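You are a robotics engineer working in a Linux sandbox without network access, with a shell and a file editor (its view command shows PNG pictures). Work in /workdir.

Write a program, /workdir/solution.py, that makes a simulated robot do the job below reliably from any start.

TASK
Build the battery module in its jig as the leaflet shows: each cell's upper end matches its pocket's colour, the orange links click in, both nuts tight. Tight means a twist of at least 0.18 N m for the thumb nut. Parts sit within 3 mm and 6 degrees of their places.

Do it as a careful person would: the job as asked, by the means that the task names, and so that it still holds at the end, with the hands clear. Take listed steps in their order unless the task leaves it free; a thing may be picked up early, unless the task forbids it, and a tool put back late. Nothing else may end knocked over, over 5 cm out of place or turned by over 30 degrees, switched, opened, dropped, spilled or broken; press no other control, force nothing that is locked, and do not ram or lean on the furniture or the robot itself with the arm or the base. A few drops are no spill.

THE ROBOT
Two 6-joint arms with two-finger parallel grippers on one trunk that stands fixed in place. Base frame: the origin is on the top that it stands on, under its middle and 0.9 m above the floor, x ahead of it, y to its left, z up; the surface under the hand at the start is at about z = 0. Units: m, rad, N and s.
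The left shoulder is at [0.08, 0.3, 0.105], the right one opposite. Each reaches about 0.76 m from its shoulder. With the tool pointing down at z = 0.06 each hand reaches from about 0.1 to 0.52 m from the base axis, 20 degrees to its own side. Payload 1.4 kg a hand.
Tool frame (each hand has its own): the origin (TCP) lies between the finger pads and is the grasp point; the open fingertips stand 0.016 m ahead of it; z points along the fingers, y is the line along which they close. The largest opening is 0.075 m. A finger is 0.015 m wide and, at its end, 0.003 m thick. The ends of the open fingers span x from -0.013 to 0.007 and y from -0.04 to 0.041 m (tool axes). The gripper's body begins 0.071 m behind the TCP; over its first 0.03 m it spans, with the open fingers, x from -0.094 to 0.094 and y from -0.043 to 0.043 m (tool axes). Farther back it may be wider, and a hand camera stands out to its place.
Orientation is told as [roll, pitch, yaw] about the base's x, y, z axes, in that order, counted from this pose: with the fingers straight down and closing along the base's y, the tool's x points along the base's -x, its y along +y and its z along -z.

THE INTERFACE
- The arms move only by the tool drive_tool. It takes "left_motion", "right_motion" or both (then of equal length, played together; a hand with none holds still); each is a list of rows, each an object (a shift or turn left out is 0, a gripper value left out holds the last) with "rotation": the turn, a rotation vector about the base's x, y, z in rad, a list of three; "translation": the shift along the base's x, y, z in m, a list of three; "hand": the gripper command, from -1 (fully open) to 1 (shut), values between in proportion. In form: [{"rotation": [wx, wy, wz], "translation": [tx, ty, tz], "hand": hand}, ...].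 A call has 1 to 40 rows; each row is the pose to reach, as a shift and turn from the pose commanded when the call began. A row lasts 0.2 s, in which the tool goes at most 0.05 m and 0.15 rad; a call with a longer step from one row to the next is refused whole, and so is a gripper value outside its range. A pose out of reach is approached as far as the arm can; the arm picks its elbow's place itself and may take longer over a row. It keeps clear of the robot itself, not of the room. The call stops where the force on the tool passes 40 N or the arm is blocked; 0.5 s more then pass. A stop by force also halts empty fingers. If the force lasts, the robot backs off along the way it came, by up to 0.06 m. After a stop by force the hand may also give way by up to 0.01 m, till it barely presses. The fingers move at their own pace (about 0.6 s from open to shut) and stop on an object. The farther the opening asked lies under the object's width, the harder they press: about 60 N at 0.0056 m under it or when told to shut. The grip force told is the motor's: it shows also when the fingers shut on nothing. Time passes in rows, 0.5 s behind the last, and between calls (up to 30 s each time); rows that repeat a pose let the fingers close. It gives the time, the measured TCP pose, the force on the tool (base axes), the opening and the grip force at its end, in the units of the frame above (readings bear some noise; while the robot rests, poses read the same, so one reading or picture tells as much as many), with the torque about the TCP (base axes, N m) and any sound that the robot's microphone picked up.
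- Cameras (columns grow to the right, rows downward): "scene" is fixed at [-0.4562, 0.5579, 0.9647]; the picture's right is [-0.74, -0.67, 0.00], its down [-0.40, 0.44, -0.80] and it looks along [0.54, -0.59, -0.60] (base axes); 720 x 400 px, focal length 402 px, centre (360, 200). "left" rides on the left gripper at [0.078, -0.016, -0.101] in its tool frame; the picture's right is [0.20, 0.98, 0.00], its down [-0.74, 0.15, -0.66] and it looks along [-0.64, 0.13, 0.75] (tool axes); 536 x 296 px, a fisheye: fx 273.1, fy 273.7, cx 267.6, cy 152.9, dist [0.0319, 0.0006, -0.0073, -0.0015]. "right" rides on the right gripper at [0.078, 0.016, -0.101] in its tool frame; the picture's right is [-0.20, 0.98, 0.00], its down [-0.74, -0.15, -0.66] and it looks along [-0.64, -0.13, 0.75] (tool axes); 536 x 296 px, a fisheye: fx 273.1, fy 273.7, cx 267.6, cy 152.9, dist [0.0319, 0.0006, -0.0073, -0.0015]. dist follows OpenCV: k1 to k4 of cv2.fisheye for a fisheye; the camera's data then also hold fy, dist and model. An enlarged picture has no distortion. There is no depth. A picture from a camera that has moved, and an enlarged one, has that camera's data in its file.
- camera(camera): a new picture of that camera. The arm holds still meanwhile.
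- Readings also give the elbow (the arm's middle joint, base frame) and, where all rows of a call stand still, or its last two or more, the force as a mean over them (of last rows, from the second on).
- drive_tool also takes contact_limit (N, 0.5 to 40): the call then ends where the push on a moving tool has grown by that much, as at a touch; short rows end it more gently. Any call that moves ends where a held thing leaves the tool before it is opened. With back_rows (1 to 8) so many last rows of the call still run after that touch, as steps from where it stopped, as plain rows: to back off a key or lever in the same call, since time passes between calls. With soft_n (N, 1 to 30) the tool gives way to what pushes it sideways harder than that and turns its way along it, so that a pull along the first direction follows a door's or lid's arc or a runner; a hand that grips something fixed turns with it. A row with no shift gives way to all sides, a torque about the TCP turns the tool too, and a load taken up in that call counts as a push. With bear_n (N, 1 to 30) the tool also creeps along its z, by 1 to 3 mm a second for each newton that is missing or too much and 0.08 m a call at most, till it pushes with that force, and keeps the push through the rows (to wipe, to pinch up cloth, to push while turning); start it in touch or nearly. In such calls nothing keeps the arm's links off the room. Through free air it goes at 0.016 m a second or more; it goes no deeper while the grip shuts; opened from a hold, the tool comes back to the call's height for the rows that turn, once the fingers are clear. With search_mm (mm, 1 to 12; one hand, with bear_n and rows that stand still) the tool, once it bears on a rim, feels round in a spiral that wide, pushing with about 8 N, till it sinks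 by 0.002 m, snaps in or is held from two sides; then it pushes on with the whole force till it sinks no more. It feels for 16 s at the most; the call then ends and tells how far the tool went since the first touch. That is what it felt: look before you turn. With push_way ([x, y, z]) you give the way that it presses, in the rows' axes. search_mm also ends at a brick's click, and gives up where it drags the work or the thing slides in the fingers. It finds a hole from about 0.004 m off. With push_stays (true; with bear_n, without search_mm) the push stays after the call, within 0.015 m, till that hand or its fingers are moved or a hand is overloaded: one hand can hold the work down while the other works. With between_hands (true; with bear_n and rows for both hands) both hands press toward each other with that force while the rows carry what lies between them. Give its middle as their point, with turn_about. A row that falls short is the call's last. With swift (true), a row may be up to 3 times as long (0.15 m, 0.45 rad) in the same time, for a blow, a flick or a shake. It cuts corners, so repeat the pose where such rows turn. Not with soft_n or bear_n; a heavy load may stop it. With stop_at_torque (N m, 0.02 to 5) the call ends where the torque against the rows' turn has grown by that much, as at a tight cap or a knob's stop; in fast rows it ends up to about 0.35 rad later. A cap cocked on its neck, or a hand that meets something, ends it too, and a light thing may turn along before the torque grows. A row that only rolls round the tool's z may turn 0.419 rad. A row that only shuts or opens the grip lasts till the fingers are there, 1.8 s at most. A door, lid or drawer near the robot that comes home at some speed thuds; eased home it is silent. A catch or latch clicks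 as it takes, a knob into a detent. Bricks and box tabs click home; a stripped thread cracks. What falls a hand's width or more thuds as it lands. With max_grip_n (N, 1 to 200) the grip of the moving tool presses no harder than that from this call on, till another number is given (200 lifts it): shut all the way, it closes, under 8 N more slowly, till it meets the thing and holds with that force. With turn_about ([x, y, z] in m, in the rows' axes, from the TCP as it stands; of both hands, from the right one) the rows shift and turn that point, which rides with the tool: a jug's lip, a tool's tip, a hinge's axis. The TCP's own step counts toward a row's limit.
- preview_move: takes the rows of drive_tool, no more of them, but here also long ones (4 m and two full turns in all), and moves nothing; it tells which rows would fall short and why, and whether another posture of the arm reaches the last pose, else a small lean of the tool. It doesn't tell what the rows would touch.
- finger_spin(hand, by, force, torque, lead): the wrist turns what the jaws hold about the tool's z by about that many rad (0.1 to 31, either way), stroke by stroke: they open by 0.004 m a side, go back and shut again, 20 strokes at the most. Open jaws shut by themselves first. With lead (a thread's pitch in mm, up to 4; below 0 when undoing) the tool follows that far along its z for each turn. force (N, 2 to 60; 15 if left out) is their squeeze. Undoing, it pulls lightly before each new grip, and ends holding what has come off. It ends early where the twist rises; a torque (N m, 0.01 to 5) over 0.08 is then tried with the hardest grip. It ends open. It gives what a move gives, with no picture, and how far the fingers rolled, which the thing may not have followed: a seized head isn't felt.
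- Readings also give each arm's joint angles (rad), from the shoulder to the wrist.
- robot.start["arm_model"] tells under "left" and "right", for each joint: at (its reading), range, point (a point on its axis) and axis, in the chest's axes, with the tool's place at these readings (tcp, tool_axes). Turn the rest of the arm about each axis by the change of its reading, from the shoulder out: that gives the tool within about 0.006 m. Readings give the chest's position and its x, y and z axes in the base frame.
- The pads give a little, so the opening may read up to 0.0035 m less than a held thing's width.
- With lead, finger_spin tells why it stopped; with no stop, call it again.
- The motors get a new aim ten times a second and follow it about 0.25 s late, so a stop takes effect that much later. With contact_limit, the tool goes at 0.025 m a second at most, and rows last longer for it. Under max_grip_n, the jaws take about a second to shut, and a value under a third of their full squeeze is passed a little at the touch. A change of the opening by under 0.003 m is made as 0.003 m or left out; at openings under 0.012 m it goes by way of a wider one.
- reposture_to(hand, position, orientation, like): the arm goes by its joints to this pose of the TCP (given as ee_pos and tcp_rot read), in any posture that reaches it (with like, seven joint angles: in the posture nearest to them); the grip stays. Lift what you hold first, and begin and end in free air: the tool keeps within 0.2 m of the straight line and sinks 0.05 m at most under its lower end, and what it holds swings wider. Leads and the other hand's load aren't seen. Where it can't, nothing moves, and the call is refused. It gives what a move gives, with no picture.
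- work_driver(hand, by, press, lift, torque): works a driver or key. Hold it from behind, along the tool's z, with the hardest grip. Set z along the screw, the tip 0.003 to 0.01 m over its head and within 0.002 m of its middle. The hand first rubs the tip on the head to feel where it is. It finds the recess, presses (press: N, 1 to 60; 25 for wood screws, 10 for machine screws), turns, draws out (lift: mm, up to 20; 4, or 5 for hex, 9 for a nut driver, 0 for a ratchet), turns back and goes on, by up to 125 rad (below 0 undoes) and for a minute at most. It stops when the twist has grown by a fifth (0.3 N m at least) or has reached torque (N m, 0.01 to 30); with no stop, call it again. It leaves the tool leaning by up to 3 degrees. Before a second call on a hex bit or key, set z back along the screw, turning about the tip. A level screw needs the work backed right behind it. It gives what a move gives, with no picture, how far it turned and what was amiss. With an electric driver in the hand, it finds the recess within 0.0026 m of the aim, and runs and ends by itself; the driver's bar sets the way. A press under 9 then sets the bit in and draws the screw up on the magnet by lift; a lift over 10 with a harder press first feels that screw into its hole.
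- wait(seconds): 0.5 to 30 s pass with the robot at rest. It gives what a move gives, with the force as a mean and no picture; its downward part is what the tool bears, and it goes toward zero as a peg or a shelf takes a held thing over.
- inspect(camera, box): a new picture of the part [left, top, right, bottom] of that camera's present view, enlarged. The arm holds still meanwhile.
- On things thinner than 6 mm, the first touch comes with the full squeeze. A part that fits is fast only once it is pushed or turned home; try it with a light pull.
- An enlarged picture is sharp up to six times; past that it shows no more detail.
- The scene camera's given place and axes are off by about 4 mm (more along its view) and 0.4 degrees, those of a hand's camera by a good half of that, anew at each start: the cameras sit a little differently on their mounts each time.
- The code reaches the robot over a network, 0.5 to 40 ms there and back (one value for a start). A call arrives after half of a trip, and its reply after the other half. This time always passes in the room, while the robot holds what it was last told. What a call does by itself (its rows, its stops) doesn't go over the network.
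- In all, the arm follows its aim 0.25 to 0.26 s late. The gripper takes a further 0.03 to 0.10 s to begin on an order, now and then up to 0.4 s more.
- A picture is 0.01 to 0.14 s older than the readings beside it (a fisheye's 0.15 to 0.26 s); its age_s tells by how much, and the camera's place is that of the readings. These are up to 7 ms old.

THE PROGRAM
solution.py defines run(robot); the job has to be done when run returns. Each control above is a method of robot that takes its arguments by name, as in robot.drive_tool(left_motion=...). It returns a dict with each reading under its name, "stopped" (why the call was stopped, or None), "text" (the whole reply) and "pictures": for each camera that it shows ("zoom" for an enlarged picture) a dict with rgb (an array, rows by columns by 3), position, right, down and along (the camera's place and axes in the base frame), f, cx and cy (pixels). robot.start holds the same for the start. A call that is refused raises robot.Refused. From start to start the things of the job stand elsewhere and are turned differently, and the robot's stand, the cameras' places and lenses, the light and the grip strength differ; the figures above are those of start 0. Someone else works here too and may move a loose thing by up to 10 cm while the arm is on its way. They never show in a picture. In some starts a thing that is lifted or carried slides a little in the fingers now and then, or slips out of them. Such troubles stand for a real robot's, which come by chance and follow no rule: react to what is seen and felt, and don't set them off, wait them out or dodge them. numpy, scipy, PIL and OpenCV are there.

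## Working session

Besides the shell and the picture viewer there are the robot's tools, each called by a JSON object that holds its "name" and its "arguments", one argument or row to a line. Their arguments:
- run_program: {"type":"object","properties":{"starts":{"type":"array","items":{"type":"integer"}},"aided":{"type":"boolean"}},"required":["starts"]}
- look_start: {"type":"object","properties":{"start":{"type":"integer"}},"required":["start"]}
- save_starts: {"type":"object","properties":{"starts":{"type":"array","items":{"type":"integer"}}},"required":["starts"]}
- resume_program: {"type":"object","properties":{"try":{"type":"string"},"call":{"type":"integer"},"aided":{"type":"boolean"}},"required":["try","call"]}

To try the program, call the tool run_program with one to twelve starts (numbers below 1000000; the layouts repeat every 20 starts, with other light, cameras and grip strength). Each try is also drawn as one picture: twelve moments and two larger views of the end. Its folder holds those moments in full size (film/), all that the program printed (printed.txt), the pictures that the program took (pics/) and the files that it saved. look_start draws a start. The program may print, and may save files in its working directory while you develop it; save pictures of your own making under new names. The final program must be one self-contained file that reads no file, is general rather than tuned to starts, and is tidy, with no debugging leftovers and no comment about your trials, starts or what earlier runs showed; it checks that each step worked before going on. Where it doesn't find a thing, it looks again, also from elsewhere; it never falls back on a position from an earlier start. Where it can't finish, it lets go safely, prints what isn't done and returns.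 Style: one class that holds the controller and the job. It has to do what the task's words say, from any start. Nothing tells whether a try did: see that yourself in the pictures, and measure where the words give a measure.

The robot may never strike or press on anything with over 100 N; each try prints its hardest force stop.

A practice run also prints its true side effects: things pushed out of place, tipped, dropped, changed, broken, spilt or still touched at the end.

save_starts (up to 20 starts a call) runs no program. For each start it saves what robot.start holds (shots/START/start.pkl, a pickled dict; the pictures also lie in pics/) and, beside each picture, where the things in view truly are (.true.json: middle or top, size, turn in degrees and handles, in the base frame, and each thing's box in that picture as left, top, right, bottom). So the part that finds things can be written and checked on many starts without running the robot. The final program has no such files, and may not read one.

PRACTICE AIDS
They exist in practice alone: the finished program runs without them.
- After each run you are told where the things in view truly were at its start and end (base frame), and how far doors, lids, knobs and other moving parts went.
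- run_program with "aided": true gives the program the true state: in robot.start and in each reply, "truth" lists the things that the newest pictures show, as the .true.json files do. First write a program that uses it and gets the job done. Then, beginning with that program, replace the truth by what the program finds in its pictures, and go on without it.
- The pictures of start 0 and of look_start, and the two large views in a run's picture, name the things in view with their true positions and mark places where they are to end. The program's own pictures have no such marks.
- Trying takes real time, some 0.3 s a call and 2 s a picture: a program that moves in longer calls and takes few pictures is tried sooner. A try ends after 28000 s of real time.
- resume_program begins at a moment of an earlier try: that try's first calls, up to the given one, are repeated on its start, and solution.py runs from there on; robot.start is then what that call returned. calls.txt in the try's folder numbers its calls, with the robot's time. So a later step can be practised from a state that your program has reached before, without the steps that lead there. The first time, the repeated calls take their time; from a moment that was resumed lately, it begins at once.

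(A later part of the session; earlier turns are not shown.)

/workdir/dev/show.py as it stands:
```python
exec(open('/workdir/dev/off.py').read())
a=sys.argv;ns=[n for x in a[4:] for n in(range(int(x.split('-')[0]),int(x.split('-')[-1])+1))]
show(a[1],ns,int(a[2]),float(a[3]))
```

```bash
cd /workdir/src; sed -n 360,410p core.py; cat ctl.py
```

```text
def pinch_point(kind):
    """The point of a part, a little under its top, about which the fingers may take it from any side."""
    return np.array([0, 0, kind.grip - FINGER_TIP + (6 if kind in CELLS else 3)])


def hold_at(kind, roll, point, lean, turn):
    """The hand's pose in the frame of a part that rests at this roll, leaning about the line along which it closes."""
    room = (apply(resting(kind, roll), point)[2] - 2 - 5 * abs(np.sin(lean))) / np.cos(lean)
    depth = min(pinch_point(kind)[2] + FINGER_TIP - kind.grip, room)
    return pose(point, roll=lean - roll) @ pose([0, 0, FINGER_TIP - depth], turn)


def holds_for(kind, roll):
    """The ways to hold a part that rests at this roll. A lying cell may also be held by its ends."""
    lying_cell = kind in CELLS and roll > 0
    points = [pinch_point(kind)] + [[0, 0, z] for z in (42, 32, 22, 12) if lying_cell]
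    spins = np.arange(0, 180, 22.5) * DEG if kind.round and roll in (0, np.pi) else [0]
    leans = np.array([0] if kind in PLATES else [0, -15, 15, -30, 30] + [-39, 39] * (kind is NUT)) * DEG
    holds = [pose(yaw=spin) @ hold_at(kind, roll, point, lean, turn)
             for spin, point, lean, turn in itertools.product(spins, points, leans, (-np.pi / 2, np.pi / 2))]
    return holds + [pose([0, 0, CELL / 2], lean, -roll) @ pose([0, 0, FINGER_TIP - 5], turn)
                    for lean, turn in itertools.product(leans, (0, np.pi)) if lying_cell]


def tipping(kind, roll):
    """The leaning hold for rolling a part a quarter turn toward upright, and the roll at which it is let go."""
    lean, short = np.array((35, 3) if kind in CELLS else (33, 16) if kind is LINK else (40, 7)) * DEG
    return hold_at(kind, roll, pinch_point(kind), lean, -np.pi / 2), roll - np.pi / 2 + short


def span_of(kind, hold):
    """How wide a part is between the fingers in this hold."""
    return kind.size[2] if abs(hold[2, 1]) > 0.7 else kind.span


def room_for(points, kind, placed, hold):
    """The least gap between these points and a hand that takes a stray part with this hold."""
    return clearance(points, placed @ hold, span_of(kind, hold), span_of(kind, hold) + 9)


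def clearance(points, frame, span, opening):
    """The least gap between these points and a hand that comes down open to this pose and shuts on a span."""
    x, y, z = apply(inverse(frame), points).T
    front, outer = (np.interp(z, FINGER[:, 0], FINGER[:, column]) for column in (1, 3))
    body = z > 64
    off_x = np.maximum(np.where(body, -110, FINGER_BACK) - x, x - np.where(body, 94, front))
    off_y = np.maximum(np.where(body, -99, span / 2) - np.abs(y), np.abs(y) - np.maximum(43 * body, opening / 2 + outer))
    return np.max([off_x, off_y, -FINGER_TIP - z, z - 130], axis=0).min()




class ModuleBuilder:
    """Drives the two arms and does the job."""

    def __init__(self, robot):
        self.robot = robot
        self.readings = robot.start
        self.arms = {hand: self.new_arm(hand) for hand in HANDS}
        self.base = None
        self.main, self.helper = HANDS
        self.loose, self.fitted, self.rack = [], [], []
        self.upset, self.last_seen = set(), None
        self.dice = np.random.default_rng(0)
        self.snaps, self.snags, self.twists = 0, 0, []

    # ---- Kinematics ----

    def new_arm(self, hand):
        start = self.robot.start
        model, picture = start["arm_model"][hand], start["pictures"][hand]
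        chest = np.array(start["chest position"])
        axes = np.array(model["axis"])[JOINTS]
        tool, camera = pose(1000 * (chest + model["tcp"])), pose(1000 * np.array(picture["position"]))
        tool[:3, :3] = Rotation.from_matrix(np.array(model["tool_axes"]).T * [-1, 1, -1]).as_matrix()
        camera[:3, :3] = Rotation.from_matrix(np.c_[picture["right"], picture["down"], picture["along"]]).as_matrix()
        limits = np.array(model["range"])[JOINTS] + [0.03, -0.03]
        limits[2, 0] = STRAIGHTEST_ELBOW
        return SimpleNamespace(
            axes=axes / np.linalg.norm(axes, axis=1)[:, None], pivots=1000 * (chest + np.array(model["point"])[JOINTS]),
            home=np.array(model["at"])[JOINTS], limits=limits, tool=tool,
            mount=inverse(self.read_pose(hand)) @ camera, offsets=np.zeros(6), shift=np.zeros(3),
            aim=self.read_pose(hand), rests=1, sightings=[], held=None, side=1 if hand == "left" else -1,
            lens=(picture["f"], [picture["cx"], picture["cy"]], picture["rgb"].shape[1::-1]))

    def read_pose(self, hand):
        roll, pitch, yaw = self.readings[hand + "_tcp_rot"]
        return pose(1000 * np.array(self.readings[hand + "_ee_pos"]), yaw, roll, pitch)

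    def read_joints(self, hand):
        return np.array(self.readings[hand + "_joint angles"])[JOINTS]

    def width(self, hand):
        return 1000 * self.readings[hand + "_width"]

    def chain(self, hand, joints):
        """The hand's pose at these joint angles, its Jacobian, and where the joints are."""
        arm, frame, axes, pivots = self.arms[hand], np.eye(4), [], []
        for axis, pivot, angle in zip(arm.axes, arm.pivots, joints - arm.home):
            axes.append(frame[:3, :3] @ axis)
            pivots.append(apply(frame, pivot))
            link = from_twist(np.r_[pivot, angle * axis])
            link[:3, 3] -= link[:3, :3] @ pivot
            frame = frame @ link
        frame = frame @ arm.tool
        return frame, np.c_[np.cross(axes, frame[:3, 3] - np.array(pivots)), axes].T, np.array(pivots)

    def correction(self, hand, joints):
        """What turns a pose as read into the true one, in this posture."""
        arm = self.arms[hand]
        return pose(arm.shift) @ self.chain(hand, joints + arm.offsets)[0] @ inverse(self.chain(hand, joints)[0])

    def hand_pose(self, hand):
        return self.correction(hand, self.read_joints(hand)) @ self.read_pose(hand)

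    def solve(self, hand, goal, joints=None):
        """Joint readings that bring the hand to the goal, and the pose reached: at a limit it leans."""
        arm = self.arms[hand]
        limits = arm.limits.T.copy()
        limits[1, 3] -= WRIST_SAG * np.sin(lean_of(goal))
        joints = np.clip(self.read_joints(hand) if joints is None else joints, *limits)
        weights = np.array([1, 1, 1, 30, 30, 100])
        for _ in range(25):
            frame, jacobian, _ = self.chain(hand, joints + arm.offsets)
            frame = shifted(frame, arm.shift)
            step = lsq_linear(weights[:, None] * jacobian, weights * gap(frame, goal),
                              np.clip(limits - joints, -0.4, 0.4), method="bvls").x
            if np.abs(step).max() < 2e-5:
                break
            joints = joints + step
        return joints, frame

    def reaches(self, hand, goal, lean=0.5 * DEG):
        miss = gap(self.solve(hand, goal, self.arms[hand].home)[1], goal)
        return np.linalg.norm(miss[:3]) < 1 and np.linalg.norm(miss[3:5]) < lean and abs(miss[5]) < 0.5 * DEG + lean / 4

    # ---- Motion ----

    def drive(self, hand, changes, opening=None, **options):
        """Plays rows, each a shift and turn from the commanded pose, and keeps track of that pose.

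        Raises InterruptedError if the held part has left the fingers.
        """
        arm = self.arms[hand]
        rows = [{"translation": [float(v) / 1000 for v in change[:3]], "rotation": [float(v) for v in change[3:]]}
                for change in changes]
        if opening is not None:
            rows[0]["hand"] = float(np.clip(1 - 2 * opening / WIDEST, -1, 1))
        self.readings = self.robot.drive_tool(**{hand + "_motion": rows}, **options)
        whole = not self.readings["stopped"] and "out of reach" not in self.readings["text"]
        arm.aim = shifted(arm.aim, changes[-1])
        if not whole:
            self.reset_aim(hand)
        self.snaps += "snap" in self.readings["text"]
        if arm.held and (self.width(hand) < arm.held.span - 6 or "left the tool" in self.readings["text"]):
            self.upset.add(arm.held.kind.name)
            self.last_seen, arm.held = self.hand_pose(hand)[:2, 3], None
            self.move(hand, raised(self.hand_pose(hand), 25))
            raise InterruptedError
        return whole

    def reset_aim(self, hand):
        """Takes the pose as read for the commanded one, after a stop or a push has shifted that unseen."""
        self.arms[hand].aim, self.arms[hand].rests = self.read_pose(hand), 0

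    def refine_aim(self, hand):
        """In free air the hand comes to rest, on average, where it is commanded."""
        arm = self.arms[hand]
        slack = gap(arm.aim, self.read_pose(hand))
        arm.rests = 1 if np.linalg.norm(slack[:3]) > 11 else min(arm.rests + 1, 8)
        arm.aim = shifted(arm.aim, slack / arm.rests)

    def withdraw(self, hand, goal):
        """Goes from a push to a pose in free air."""
        for _ in range(4):
            self.move(hand, goal, stride=10)
            self.reset_aim(hand)
            if self.hand_pose(hand)[2, 3] > goal[2, 3] - 5:
                return
        raise RuntimeError(f"the {hand} hand does not come clear")

    def follow(self, hand, frames, opening=None):
        """Leads the hand through these poses and comes to rest. False if it was stopped."""
        arm, joints = self.arms[hand], self.read_joints(hand)
        slack, aims = gap(self.read_pose(hand), arm.aim), [arm.aim]
        for i, frame in enumerate(frames, 1):
            joints, reached = self.solve(hand, frame, joints)
            aim = shifted(inverse(self.correction(hand, joints)) @ reached, (1 - i / len(frames)) * slack)
            step, last = gap(aims[-1], aim), aims[-1]
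            count = int(max(np.linalg.norm(step[:3]) / 45, np.linalg.norm(step[3:]) / 0.14)) + 1
            aims += [shifted(last, step * (k + 1) / count) for k in range(count)]
        aims = aims[1:] + aims[-1:] * 2
        return all(self.drive(hand, [gap(arm.aim, aim) for aim in aims[first:first + 40]], opening)
                   for first in range(0, len(aims), 40))

    def move(self, hand, goal, opening=None, stride=30):
        return self.follow(hand, between(self.hand_pose(hand), goal, stride, self.inward_yaw(hand) / 2)[1:], opening)

    def route(self, hand, goal):
        """Poses that lead over all that stands on the way, to the goal or above it."""
        held, points = self.arms[hand].held, self.obstacles()
        hang, radius = FINGER_TIP, 55
        if held:
            corners = np.vstack([rim_of(held.kind, pose(-frame[:3, 3]) @ frame @ held.relative)
                                 for frame in (self.hand_pose(hand), goal)])
            hang, radius = max(hang, -corners[:, 2].min()), max(radius, np.linalg.norm(corners[:, :2], axis=1).max() + 15)
        frames, heights = between(self.hand_pose(hand), goal, 25, self.inward_yaw(hand) / 2), []
        for frame in frames:
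            away = np.linalg.norm(points[:, :2] - frame[:2, 3], axis=1)
            tops = (points[:, 2] - np.clip(away - radius, 0, 60))[away < radius + 90]
            heights.append(max(frame[2, 3], tops.max(initial=MAT + 20) + hang + 15 + 70 * np.sin(lean_of(levelled(frame)))))
        heights = np.minimum(np.maximum.accumulate(heights), np.maximum.accumulate(heights[::-1])[::-1])
        heights[:-1] = np.maximum(heights[:-1], heights[1:])
        return [at_height(frame, z) for frame, z in zip(frames, heights)]

    def travel(self, hand, goal, opening=None):
        """Rises, crosses over, and stops at or above the goal."""
        for _ in range(5):
            frames = self.route(hand, goal)
            if frames[0][2, 3] > self.hand_pose(hand)[2, 3] + 4 and not self.move(hand, frames[0]):
                continue
            self.follow(hand, frames[1:], opening)
            self.refine_aim(hand)
            if np.linalg.norm(gap(self.hand_pose(hand), frames[-1])[:3]) < 10:
                return
        raise RuntimeError(f"the {hand} hand does not get where it is sent")

    def grip(self, hand, opening, **options):
        self.drive(hand, [np.zeros(6)] * 2, opening, **options)

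    def pinch(self, hand):
        """Shuts the fingers, with the command brought down to the hand so that it does not creep up meanwhile."""
        surplus = max(gap(self.read_pose(hand), self.arms[hand].aim)[2] - 1, 0)
        self.drive(hand, [np.r_[0, 0, -surplus, 0, 0, 0]] * 2, 0, max_grip_n=GRIP_FORCE)

    def settle(self, hand, goal, tolerance=0.6, tries=5):
        """Works off what friction leaves between the hand and the goal. False if something is in the way."""
        goal = self.solve(hand, goal)[1]
        for attempt in range(tries + 1):
            miss = gap(self.hand_pose(hand), goal)
            size = max(np.linalg.norm(miss[:3] * [1, 1, 0.6]), 80 * np.linalg.norm(miss[3:]))
            pressing = np.linalg.norm(gap(self.read_pose(hand), self.arms[hand].aim)[:3]) > 14
            if size < tolerance or size > 10 or pressing or attempt == tries:
                return size < 3.5
            self.drive(hand, [miss] * 2)

    # ---- Vision ----

    def look(self, hand, points=None):
        """A picture from the hand's camera, enlarged round these points if there are any."""
        box = WIDE_BOX
        if points is not None:
            focal, centre, size = self.arms[hand].lens
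            seen = apply(inverse(self.hand_pose(hand) @ self.arms[hand].mount), points)
            radius = np.linalg.norm(seen[:, :2], axis=1, keepdims=True)
            pixels = seen[:, :2] / radius * np.arctan2(radius, seen[:, 2:]) * 1.01 * focal + centre
            low, high = pixels.min(0) - 8, pixels.max(0) + 8
            if (low > 0).all() and (high < size).all():
                box = [int(value) for value in (*low, *high)]
        return self.new_view(hand, self.robot.inspect(camera=hand, box=box)["pictures"]["zoom"])

    def new_view(self, hand, picture):
        frame = self.hand_pose(hand)
        camera = frame @ self.arms[hand].mount
        view = SimpleNamespace(rgb=cv2.GaussianBlur(picture["rgb"].astype(np.float32), (0, 0), 0.7),
                               focal=picture["f"], centre=np.array([picture["cx"], picture["cy"]]) - 0.5,
                               camera=camera, inward=inverse(camera), hand=frame, arm=hand,
                               hidden=np.zeros(picture["rgb"].shape[:2], np.uint8))
        bodies = [[(x, y, z) for x in (-8, 94) for y in (-43, 43) for z in (66, 90)]]
        for side in (-1, 1):
            for part in (FINGER[:4], FINGER[3:]):
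                bodies.append([(x, side * (self.width(hand) / 2 + y), z) for z, front, inner, outer in part
                               for x, y in ((front, inner), (FINGER_BACK, inner), (FINGER_BACK, outer))])
        return without(view, *(apply(frame, body) for body in bodies))

    def calibrate_mount(self, hand, view):
        """Finds the camera's true place on the hand from the outline of the open fingers."""
        view.hidden[:] = 0
        freedom = (4, 4, 4, 0.3 * DEG, 0.3 * DEG, 0.3 * DEG)
        best = max((fit(view, finger_look, view.hand @ pose([0, y, z]), freedom, (14, 8, 4, 2))
                    for y in (-4, 0, 4) for z in (-6, 0, 6)), key=lambda found: found.count)
        if best.share > 0.7:
            self.arms[hand].mount = inverse(best.pose) @ view.camera
        return best.share > 0.7

    def calibrate_arm(self, hand, view, base):
        """Adds a sighting of the module base and fits the joints' offsets to all of this arm's sightings."""
        arm = self.arms[hand]
        arm.sightings.append((self.read_joints(hand), self.read_pose(hand), inverse(view.hand) @ base))
        anchored = any(other.sightings for other in self.arms.values() if other is not arm)
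        anchor = self.base if anchored else base
        offsets = np.array([1.0 if anchored else 0.01, 0.7, 0.7, 2.5, 2.5, 2.5]) * DEG
        spread = np.r_[offsets, [15, 15, 8] if anchored else [0.1, 0.1, 8], [0.01, 0.01, 1e-4] if anchored else [50, 50, 1]]
        noise = np.array([1, 1, 0.7, 0.25 * DEG, 0.25 * DEG, 0.6 * DEG])

        def misses(values):
            arm.offsets, arm.shift = values[:6], values[6:9]
            placed = pose(np.r_[anchor[:2, 3] + values[9:11], MAT], yaw_of(anchor) + values[11])
            return np.concatenate([gap(self.correction(hand, joints) @ read @ seen, placed) / noise
                                   for joints, read, seen in arm.sightings] + [values / spread])

        values = least_squares(misses, np.zeros(12), x_scale=spread).x
        arm.offsets, arm.shift = values[:6], values[6:9]
        self.base = pose(np.r_[anchor[:2, 3] + values[9:11], MAT], yaw_of(anchor) + values[11])
```

```bash
cd /workdir; python3 dev/show.py 047_start214 3 1 155 156 157 158 170 171
```

```text
(no output)
```

View /tmp/m.png

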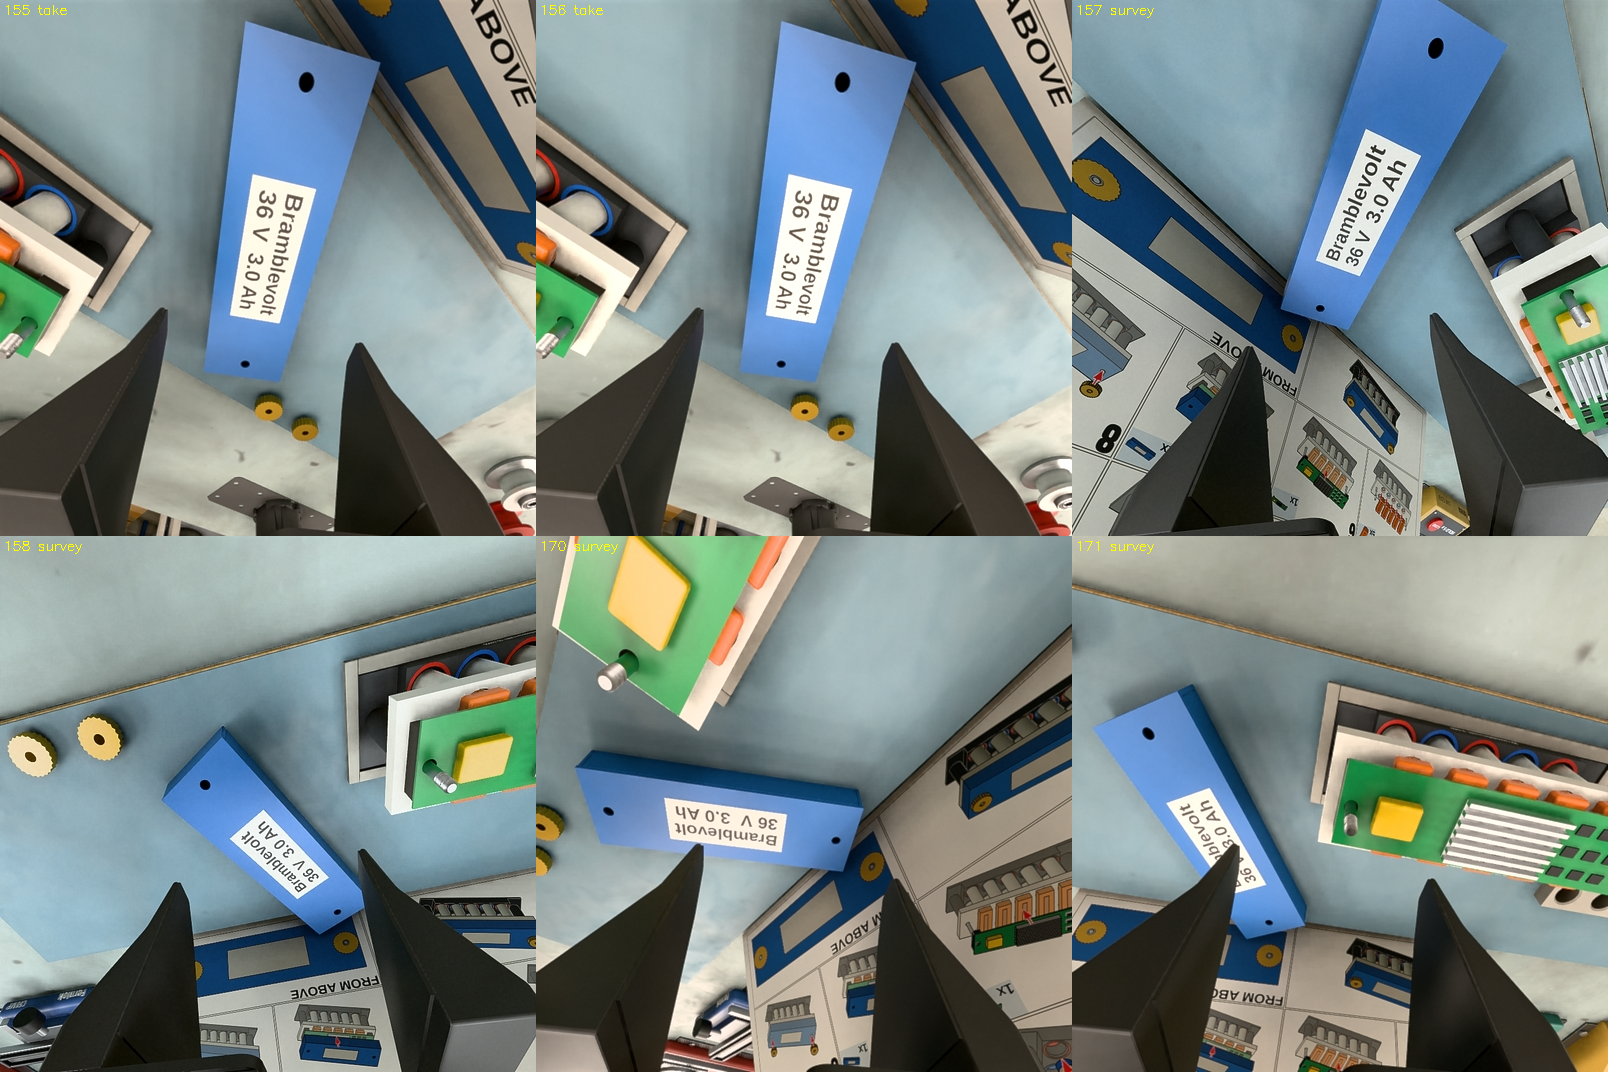

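```bash
cd /workdir/src; sed -n 1,330p job.py
```

```text
    # ---- Finding things ----

    def viewpoint(self, hand, xy, yaw, ahead, height=TRAVEL):
        """The pose from which the camera has this place so far ahead of it."""
        camera = self.arms[hand].mount[:2, 3]
        return pose([*xy, height], yaw) @ pose(-camera - [ahead, 0])

    def inward_yaw(self, hand):
        """The yaw at which a hand's camera looks toward the other hand's side."""
        return -self.arms[hand].side * np.pi / 2

    def park(self, hand):
        stand = pose([250, self.arms[hand].side * 380, TRAVEL], self.inward_yaw(hand) / 4)
        if np.linalg.norm(gap(self.hand_pose(hand), stand) * [1, 1, 1, 100, 100, 100]) > 15:
            self.travel(hand, stand)

    def make_way(self, hand):
        """Parks the other hand."""
        self.park(HANDS[hand == "left"])

    def prepare(self):
        """Calibrates the cameras, finds the module base, and calibrates both arms on it."""
        for hand in HANDS:
            self.move(hand, at_height(self.hand_pose(hand), TRAVEL), WIDEST)
            for x in (250, 200, 300):
                self.move(hand, pose([x, self.arms[hand].side * 300, TRAVEL]))
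                if self.calibrate_mount(hand, self.look(hand)):
                    break
            else:
                raise RuntimeError(f"the {hand} camera does not show its fingers")
        for hand, place in ((hand, [x, self.arms[hand].side * y, TRAVEL])
                            for x in (260, 320, 200) for hand in HANDS for y in (200, 120, 40, 280, 360)):
            self.move(hand, pose(place))
            self.base = find_base(self.look(hand))
            if self.base is not None:
                break
            if abs(place[1]) == 360:
                self.park(hand)
        else:
            raise RuntimeError("the module base was not found")
        self.main, self.helper = HANDS if self.base[1, 3] > 0 else HANDS[::-1]
        self.sight_base(self.main, [(0, 70), (0.45, 110), (-0.45, 60), (-1, 60), (-1.2, 150), (-0.7, 170)])
        self.sight_base(self.helper, [(-1, 220), (-1.2, 215), (-0.85, 200), (-1.1, 190), (-0.75, 225)])

    def sight_base(self, hand, stands):
        """Calibrates an arm from several stands, each a yaw in quarter turns and a distance."""
        for quarters, ahead in stands:
            self.move(hand, self.viewpoint(hand, self.base[:2, 3], -quarters * self.inward_yaw(hand), ahead))
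            view = self.look(hand, apply(self.base, np.vstack([rod_points(xy, 15, POST_TOP, 35) for xy in STUDS])))
            base = find_base(view, self.base)
            if base is not None:
                self.calibrate_arm(hand, view, base)
        self.park(hand)
        if len(self.arms[hand].sightings) < 2:
            raise RuntimeError(f"the {hand} camera does not see the module base well enough")

    def on_module(self, placed):
        x, y, _ = apply(inverse(self.base), placed[:3, 3])
        return abs(x) < 42 and abs(y) < 108

    def in_work_area(self, placed):
        """Whether a place is near the jig, and not among the leaflet's pictures of parts."""
        x, y, _ = apply(inverse(self.base), placed[:3, 3])
        return -210 < x < (LEAFLET[0, 0] - 8 if LEAFLET[0, 1] < y < LEAFLET[-1, 1] else 210)

    def astray(self, part):
        """Whether a loose part is anywhere but upright on the mat, with room for an upright hand."""
        return (lean_of(part.pose) > 6 * DEG or abs(part.pose[2, 3] - MAT) > 8 or self.on_module(part.pose)
                or self.taker(part) is None)

    def notice(self, view):
        """Enters the loose parts that a picture shows, and gives them."""
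        seen = []
        for kind, count in KIT:
            fitted = [part.pose for part in self.fitted if part.kind is kind]
            anywhere = kind.name in self.upset
            for placed in find_parts(view, kind, anywhere) if len(fitted) < count else []:
                if self.on_module(placed) and not (anywhere and placed[2, 3] > MAT + 2.5):
                    placed = self.in_pocket(view, kind, placed) if anywhere and kind in CELLS else None
                if (placed is None or distance(placed, view.camera) > 220 or not self.in_work_area(placed)
                        or any(coincide(view, kind, placed, other) for other in fitted)):
                    continue
                known = [part for part in self.lying(kind)
                         if apart(kind, part.pose, placed) < 14 or anywhere and coincide(view, kind, part.pose, placed)]
                if known or not attitude(placed) or self.unclaimed(kind, placed):
                    part = known[0] if known else SimpleNamespace(kind=kind)
                    doubtful = anywhere and (kind is NUT or kind not in PLATES and lean_of(placed) > 9 * DEG)
                    part.pose = self.scrutinise(view, kind, placed) if doubtful else placed
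                    self.loose += [] if known else [part]
                    seen.append(part)
        return seen

    def in_pocket(self, view, kind, placed):
        """The pose of a cell that shows in the pocket nearest to this place, or None."""
        seat = min((self.base @ pose([*xy, POCKET_FLOOR]) for xy in POCKETS), key=lambda seat: distance(seat, placed))
        found = fit(view, kind.look, seat, LYING)
        return found.pose if found.whole > 0.8 and distance(found.pose, seat) < 5 else None

    def unclaimed(self, kind, placed):
        """Whether a fallen part is a missing one of this kind. A lying cell passes for either colour."""
        return kind in self.missing() and all(apart(kind, part.pose, placed) > 12 for part in self.loose if part.kind in CELLS)

    def scrutinise(self, view, kind, placed):
        """Sharpens the pose of a part that may have fallen in an enlarged picture, which also tells a nut's upper face."""
        enlarged = self.look(view.arm, np.vstack([rim_of(kind, shifted(placed, step)) for step in 8 * np.r_[np.eye(3), -np.eye(3)]]))
        if kind is NUT and abs(placed[2, 2]) > np.cos(25 * DEG):
            if shows_collar(enlarged, placed) != bool(attitude(placed)):
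                placed = placed @ pose([0, 0, NUT.size[2]], roll=np.pi)
        if not on_mat(kind, placed) or abs(placed[2, 2]) < 0.5:
            found = fit(self.unobstructed(enlarged, kind, placed), look_of(kind, placed), placed, FALLEN, (14, 9, 6, 4))
            placed = found.pose if found.share > 0.4 else placed
        if on_mat(kind, placed):
            return fit(self.unobstructed(view, kind, placed), look_of(kind, placed), laid(kind, placed), LYING).pose
        return placed

    def unobstructed(self, view, kind, placed):
        """The view without the standing cells that are nearer to the camera than a part at this pose."""
        range_ = distance(pose(middle_of(kind, placed)), view.camera)
        return without(view, *(rim_of(part.kind, part.pose) for part in self.standing_cells()
                               if distance(part.pose, view.camera) < range_ and distance(part.pose, placed) > 8))

    def standing_cells(self):
        """The cells that stand upright and are not yet covered by the holder."""
        covered = any(part.kind is HOLDER for part in self.fitted)
        return [part for part in self.loose + self.fitted if part.kind in CELLS and lean_of(part.pose) < 6 * DEG and not covered]

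    def lying(self, kind):
        return [part for part in self.loose if part.kind is kind]

    def missing(self):
        return [kind for kind, count in KIT
                if len(self.lying(kind)) + sum(part.kind is kind for part in self.fitted) < count]

    def stands(self):
        """Hands and poses to look for parts from, all over the bench. Once one is lost, those round its last place come first."""
        hands = (self.main, self.helper)
        stands = [(hand, pose([x, self.arms[hand].side * y, TRAVEL], quarters * self.inward_yaw(hand)))
                  for places in STANDS for hand in hands for x, y, quarters in places]
        if self.last_seen is None:
            return stands
        place = np.clip(self.last_seen, self.base[:2, 3] - [50, np.inf], self.base[:2, 3] + [110, np.inf])
        for hand, quarters in itertools.product(hands, (1, 0, 0.5, 1.4)):
            stand = self.viewpoint(hand, place, quarters * self.inward_yaw(hand), 70)
            if self.arms[hand].side * stand[1, 3] > -60 and self.reaches(hand, stand, 6 * DEG):
                stands.append((hand, stand))
        return sorted(stands, key=lambda stand: distance(stand[1], pose(place)) + self.dice.uniform(0, 40)
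                      + 250 * (self.arms[stand[0]].side * place[1] < 0))

    def survey(self, kinds):
        """Looks over the bench, stand by stand, until no part of these kinds is missing."""
        for hand, stand in self.stands():
            if not any(kind in kinds for kind in self.missing()):
                break
            self.make_way(hand)
            self.travel(hand, stand, WIDEST)
            self.notice(self.look(hand))

    # ---- Planning ----

    def obstacles(self, *skip):
        """Points on all that is known to stand on the bench, but for these parts."""
        if self.base is None:
            return np.zeros((0, 3))
        points = [body_of(part.kind, part.pose) for part in self.loose + self.fitted if all(part is not other for other in skip)]
        module = [slab(39, 104, 10), slab(31, 72, POCKET_RIM)]
        module += [round_edge(xy, z, 3 if z > POST_TOP else 9, RED)[:, :3] for xy in STUDS for z in np.linspace(11, STUD_TOP, 7)]
        return np.vstack(points + self.rack + [apply(self.base, np.vstack(module))])

    def plan_grip(self, hand, kind, placed, opening, skip=None, lean=0.5 * DEG):
        """The hand's pose for holding a part that stands here, clear of its neighbours, or None."""
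        points, options = self.obstacles(skip), []
        for turn in np.arange(24) * 15 * DEG if kind.round else (-np.pi / 2, np.pi / 2):
            frame = upright(placed @ pose([0, 0, kind.grip], turn))
            room = clearance(points, frame, kind.span, opening)
            if room > -4:
                options.append((min(room, 5) - abs(yaw_of(frame) - self.inward_yaw(hand)) * (1 if kind.round else 4), frame))
        for _, frame in sorted(options, key=lambda option: -option[0]):
            if self.reaches(hand, frame, lean) and self.reaches(hand, raised(frame, 30), lean + 4 * DEG):
                return frame
        return None

    def plan_take(self, hand, part, lean=8 * DEG):
        """The hand's pose for taking a part from the mat, or None, also if that lies far on the other hand's side."""
        if self.arms[hand].side * part.pose[1, 3] < -100:
            return None
        return self.plan_grip(hand, part.kind, part.pose, part.kind.opening, part, lean)

    def taker(self, part):
        """The hand that can take a part from the mat, the nearer one if both can, or None."""
        hands = sorted(HANDS, key=lambda hand: -self.arms[hand].side * part.pose[1, 3])
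        return next((hand for hand in hands if self.plan_take(hand, part) is not None), None)

    def overhead(self, hand, frame):
        """The highest upright pose above this one, up to the travel height, in which the hand hardly leans."""
        for height in np.arange(max(TRAVEL, frame[2, 3] + 50), frame[2, 3] + 45, -12):
            if self.reaches(hand, at_height(upright(frame), height), 4 * DEG):
                return at_height(upright(frame), height)
        return raised(upright(frame), 45)

    def can_hold(self, hand, frame):
        """Whether the hand reaches this pose and the way to it, clear of the leaflet and not far on the other hand's side."""
        arm, away = self.arms[hand], frame @ pose([0, 0, 45])
        if not (arm.side * frame[1, 3] > -100 and self.reaches(hand, frame, 2 * DEG)
                and all(self.reaches(hand, other, 8 * DEG) for other in (away, raised(frame, 45)))):
            return False
        joints = self.chain(hand, self.solve(hand, away, arm.home)[0] + arm.offsets)[2] + arm.shift
        return np.linalg.norm(joints[:, None] - apply(self.base, LEAFLET), axis=2).min() > 60

    def hindrances(self, *skip):
        """The obstacles, the leaflet and the arms' own feet, which a hand may meet on its way to a stray part."""
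        feet = [round_edge(arm.pivots[0, :2], z, 55, RED)[:, :3] for arm in self.arms.values() for z in range(0, 200, 25)]
        return np.vstack([self.obstacles(*skip), apply(self.base, LEAFLET), *feet])

    def landings(self, kind, roll, hold, points):
        """Poses between the hands for a part at this roll that leave room for this hold. The roomiest come first."""
        side, options = self.arms[self.main].side, []
        points = points[np.linalg.norm(points[:, :2] - [self.base[0, 3], 0], axis=1) < 280]
        for x, y, yaw in itertools.product(range(-15, 51, 16), range(-85, 11, 19), range(0, 360, 12)):
            spot = pose([self.base[0, 3] + x, side * y, MAT], yaw * DEG) @ resting(kind, roll)
            around = np.linalg.norm(points[:, :2] - middle_of(kind, spot)[:2], axis=1).min() - kind.size.max() / 2
            options.append((min(room_for(points, kind, spot, hold), around, 16), spot))
        options.sort(key=lambda option: self.dice.uniform(0, 2) - option[0])
        return [spot for room, spot in options if room > 7]

    def tipping_spots(self, kind, roll, points):
        """A few poses between the hands from which a rolled-over part can be tipped up, even if it lands a little turned."""
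        hold, _ = tipping(kind, roll)
        spots = (spot for spot in self.landings(kind, roll, hold, points) if any(
            all(self.can_hold(hand, shifted(spot, [0, 0, 0, 0, 0, turn * DEG]) @ hold) for turn in (-7, 7)) for hand in HANDS))
        return list(itertools.islice(spots, 20))

    def ways_to_hold(self, part, holds, points, least, depths=(0,)):
        """Those of these holds, or shallower ones, that leave enough room, each with a hand for it. The better come first."""
        options = []
        for hold, depth in itertools.product(holds, depths):
            hold = hold @ pose([0, 0, -depth])
            room, lean = room_for(points, part.kind, part.pose, hold), lean_of(part.pose @ hold)
            if room > least and lean < 44 * DEG:
                options.append((4 * lean - min(room, 4) - depth + self.dice.uniform(0, 2), hold))
        for (_, hold), hand in itertools.product(sorted(options, key=lambda option: option[0]), (self.main, self.helper)):
            if self.can_hold(hand, part.pose @ hold):
                yield hand, hold

    def plan_recovery(self, part):
        """The hand, hold and end poses that bring a stray part a step nearer to standing on the mat, or None.

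        A part that is rolled over is tipped up a quarter turn: the hand leans one way to take it and the other
        way to set it down. Where there is no room for that, it is first laid between the hands.
        """
        kind, roll, points = part.kind, attitude(part.pose), self.hindrances(part)
        ways = self.ways_to_hold(part, holds_for(kind, roll), points, -1.5, (0, -3.5, -7) if kind in CELLS else (0,))
        if not roll:
            return next(ways, None)
        twins = [pose(yaw=turn * DEG) for turn in range(0, 360, 360 if roll != np.pi else 15 if kind.round else 180)]
        hold, end_roll = tipping(kind, roll)
        if underside(kind, part.pose) > MAT - 6 and abs(lean_of(part.pose) - roll) < 6 * DEG:
            for hand, way in itertools.islice(self.ways_to_hold(part, [twin @ hold for twin in twins], points, 4), 2):
                ends = self.reachable(hand, hold, self.landings(kind, end_roll, hold, points))
                if ends:
                    part.pose = part.pose @ way @ inverse(hold)
                    return hand, hold, ends
        spots = [spot @ twin for spot in self.tipping_spots(kind, roll, points) for twin in twins]
        for hand, hold in ways:
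            ends = self.reachable(hand, hold, (spot for spot in spots if room_for(points, kind, spot, hold) > 7))
            if ends:
                return hand, hold, ends
        return None

    def reachable(self, hand, hold, spots):
        """The first few of these poses to which a hand can bring a part in this hold."""
        return list(itertools.islice((spot for spot in spots if self.can_hold(hand, spot @ hold)), 4))

    def plan_room(self, part):
        """A standing cell that keeps the hands from a stray part, and the hand, hold and end poses to put it aside, or None."""
        spots = [self.base @ pose([-24, self.arms[self.main].side * y]) for y in range(135, 286, 25)]
        spots.sort(key=lambda spot: -distance(spot, part.pose))
        cells = [cell for cell in self.standing_cells()
                 if cell is not part and min(distance(cell.pose, spot) for spot in spots) > 10]
        holds = [hold for _, hold in self.ways_to_hold(part, holds_for(part.kind, attitude(part.pose)),
                                                       self.hindrances(part, *cells), -1.5, (0, -3.5))]

        def blocks(cell, placed, hold):
            return room_for(rim_of(cell.kind, placed), part.kind, part.pose, hold) < 1

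        for hold in sorted(holds, key=lambda hold: sum(blocks(cell, cell.pose, hold) for cell in cells)):
            for cell in (cell for cell in cells if blocks(cell, cell.pose, hold)):
                frame, points = self.plan_take(self.main, cell), self.obstacles(cell)
                for spot in spots if frame is not None else []:
                    if np.linalg.norm(points[:, :2] - spot[:2, 3], axis=1).min() > 20 and not blocks(cell, spot, hold):
                        end = self.plan_grip(self.main, cell.kind, spot, cell.kind.opening, cell)
                        if end is not None:
                            return cell, self.main, inverse(cell.pose) @ frame, [at_height(end, MAT)]
        return None

    # ---- Taking and holding ----

    def track(self, hand, part, *freedoms):
        """Looks whether a part is still about where it was, and sharpens its pose."""
        view = self.look(hand)
        view = self.unobstructed(view, part.kind, part.pose) if attitude(part.pose) else view
        for freedom in freedoms:
            found = fit(view, look_of(part.kind, part.pose), part.pose, freedom)
            if found.share > part.kind.sure - 0.1:
                part.pose = found.pose
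                return True
        return False

    def approach(self, hand, part, hold):
        """Goes over a loose part and finds it again. Gives the hold to take it with, or None."""
        planned, fallen = part.pose, hold is not None
        frame = planned @ hold if fallen else self.plan_take(hand, part)
        if frame is None:
            return self.forget(part)
        self.make_way(hand)
        self.travel(hand, self.overhead(hand, frame), WIDEST)
        seen = any(other is part for other in self.notice(self.look(hand)))
        if not seen and not self.track(hand, part, FALLEN if fallen else LYING):
            return self.forget(part)
        if fallen:
            spin = yaw_of(inverse(part.pose) @ planned)
            part.pose = part.pose @ pose(yaw=spin if part.kind.round else np.pi * round(spin / np.pi))
            clear = room_for(self.hindrances(part), part.kind, part.pose, hold) > -3
            return hold if clear and np.linalg.norm(gap(planned, part.pose)[3:]) < 20 * DEG else None
        frame = self.plan_take(hand, part)
        return None if frame is None or self.astray(part) else inverse(levelled(part.pose)) @ frame

    def take(self, hand, part, hold=None):
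        """Takes a loose part; a stray one with the given hold. False if it is no longer there or is missed."""
        kind, fallen = part.kind, hold is not None
```

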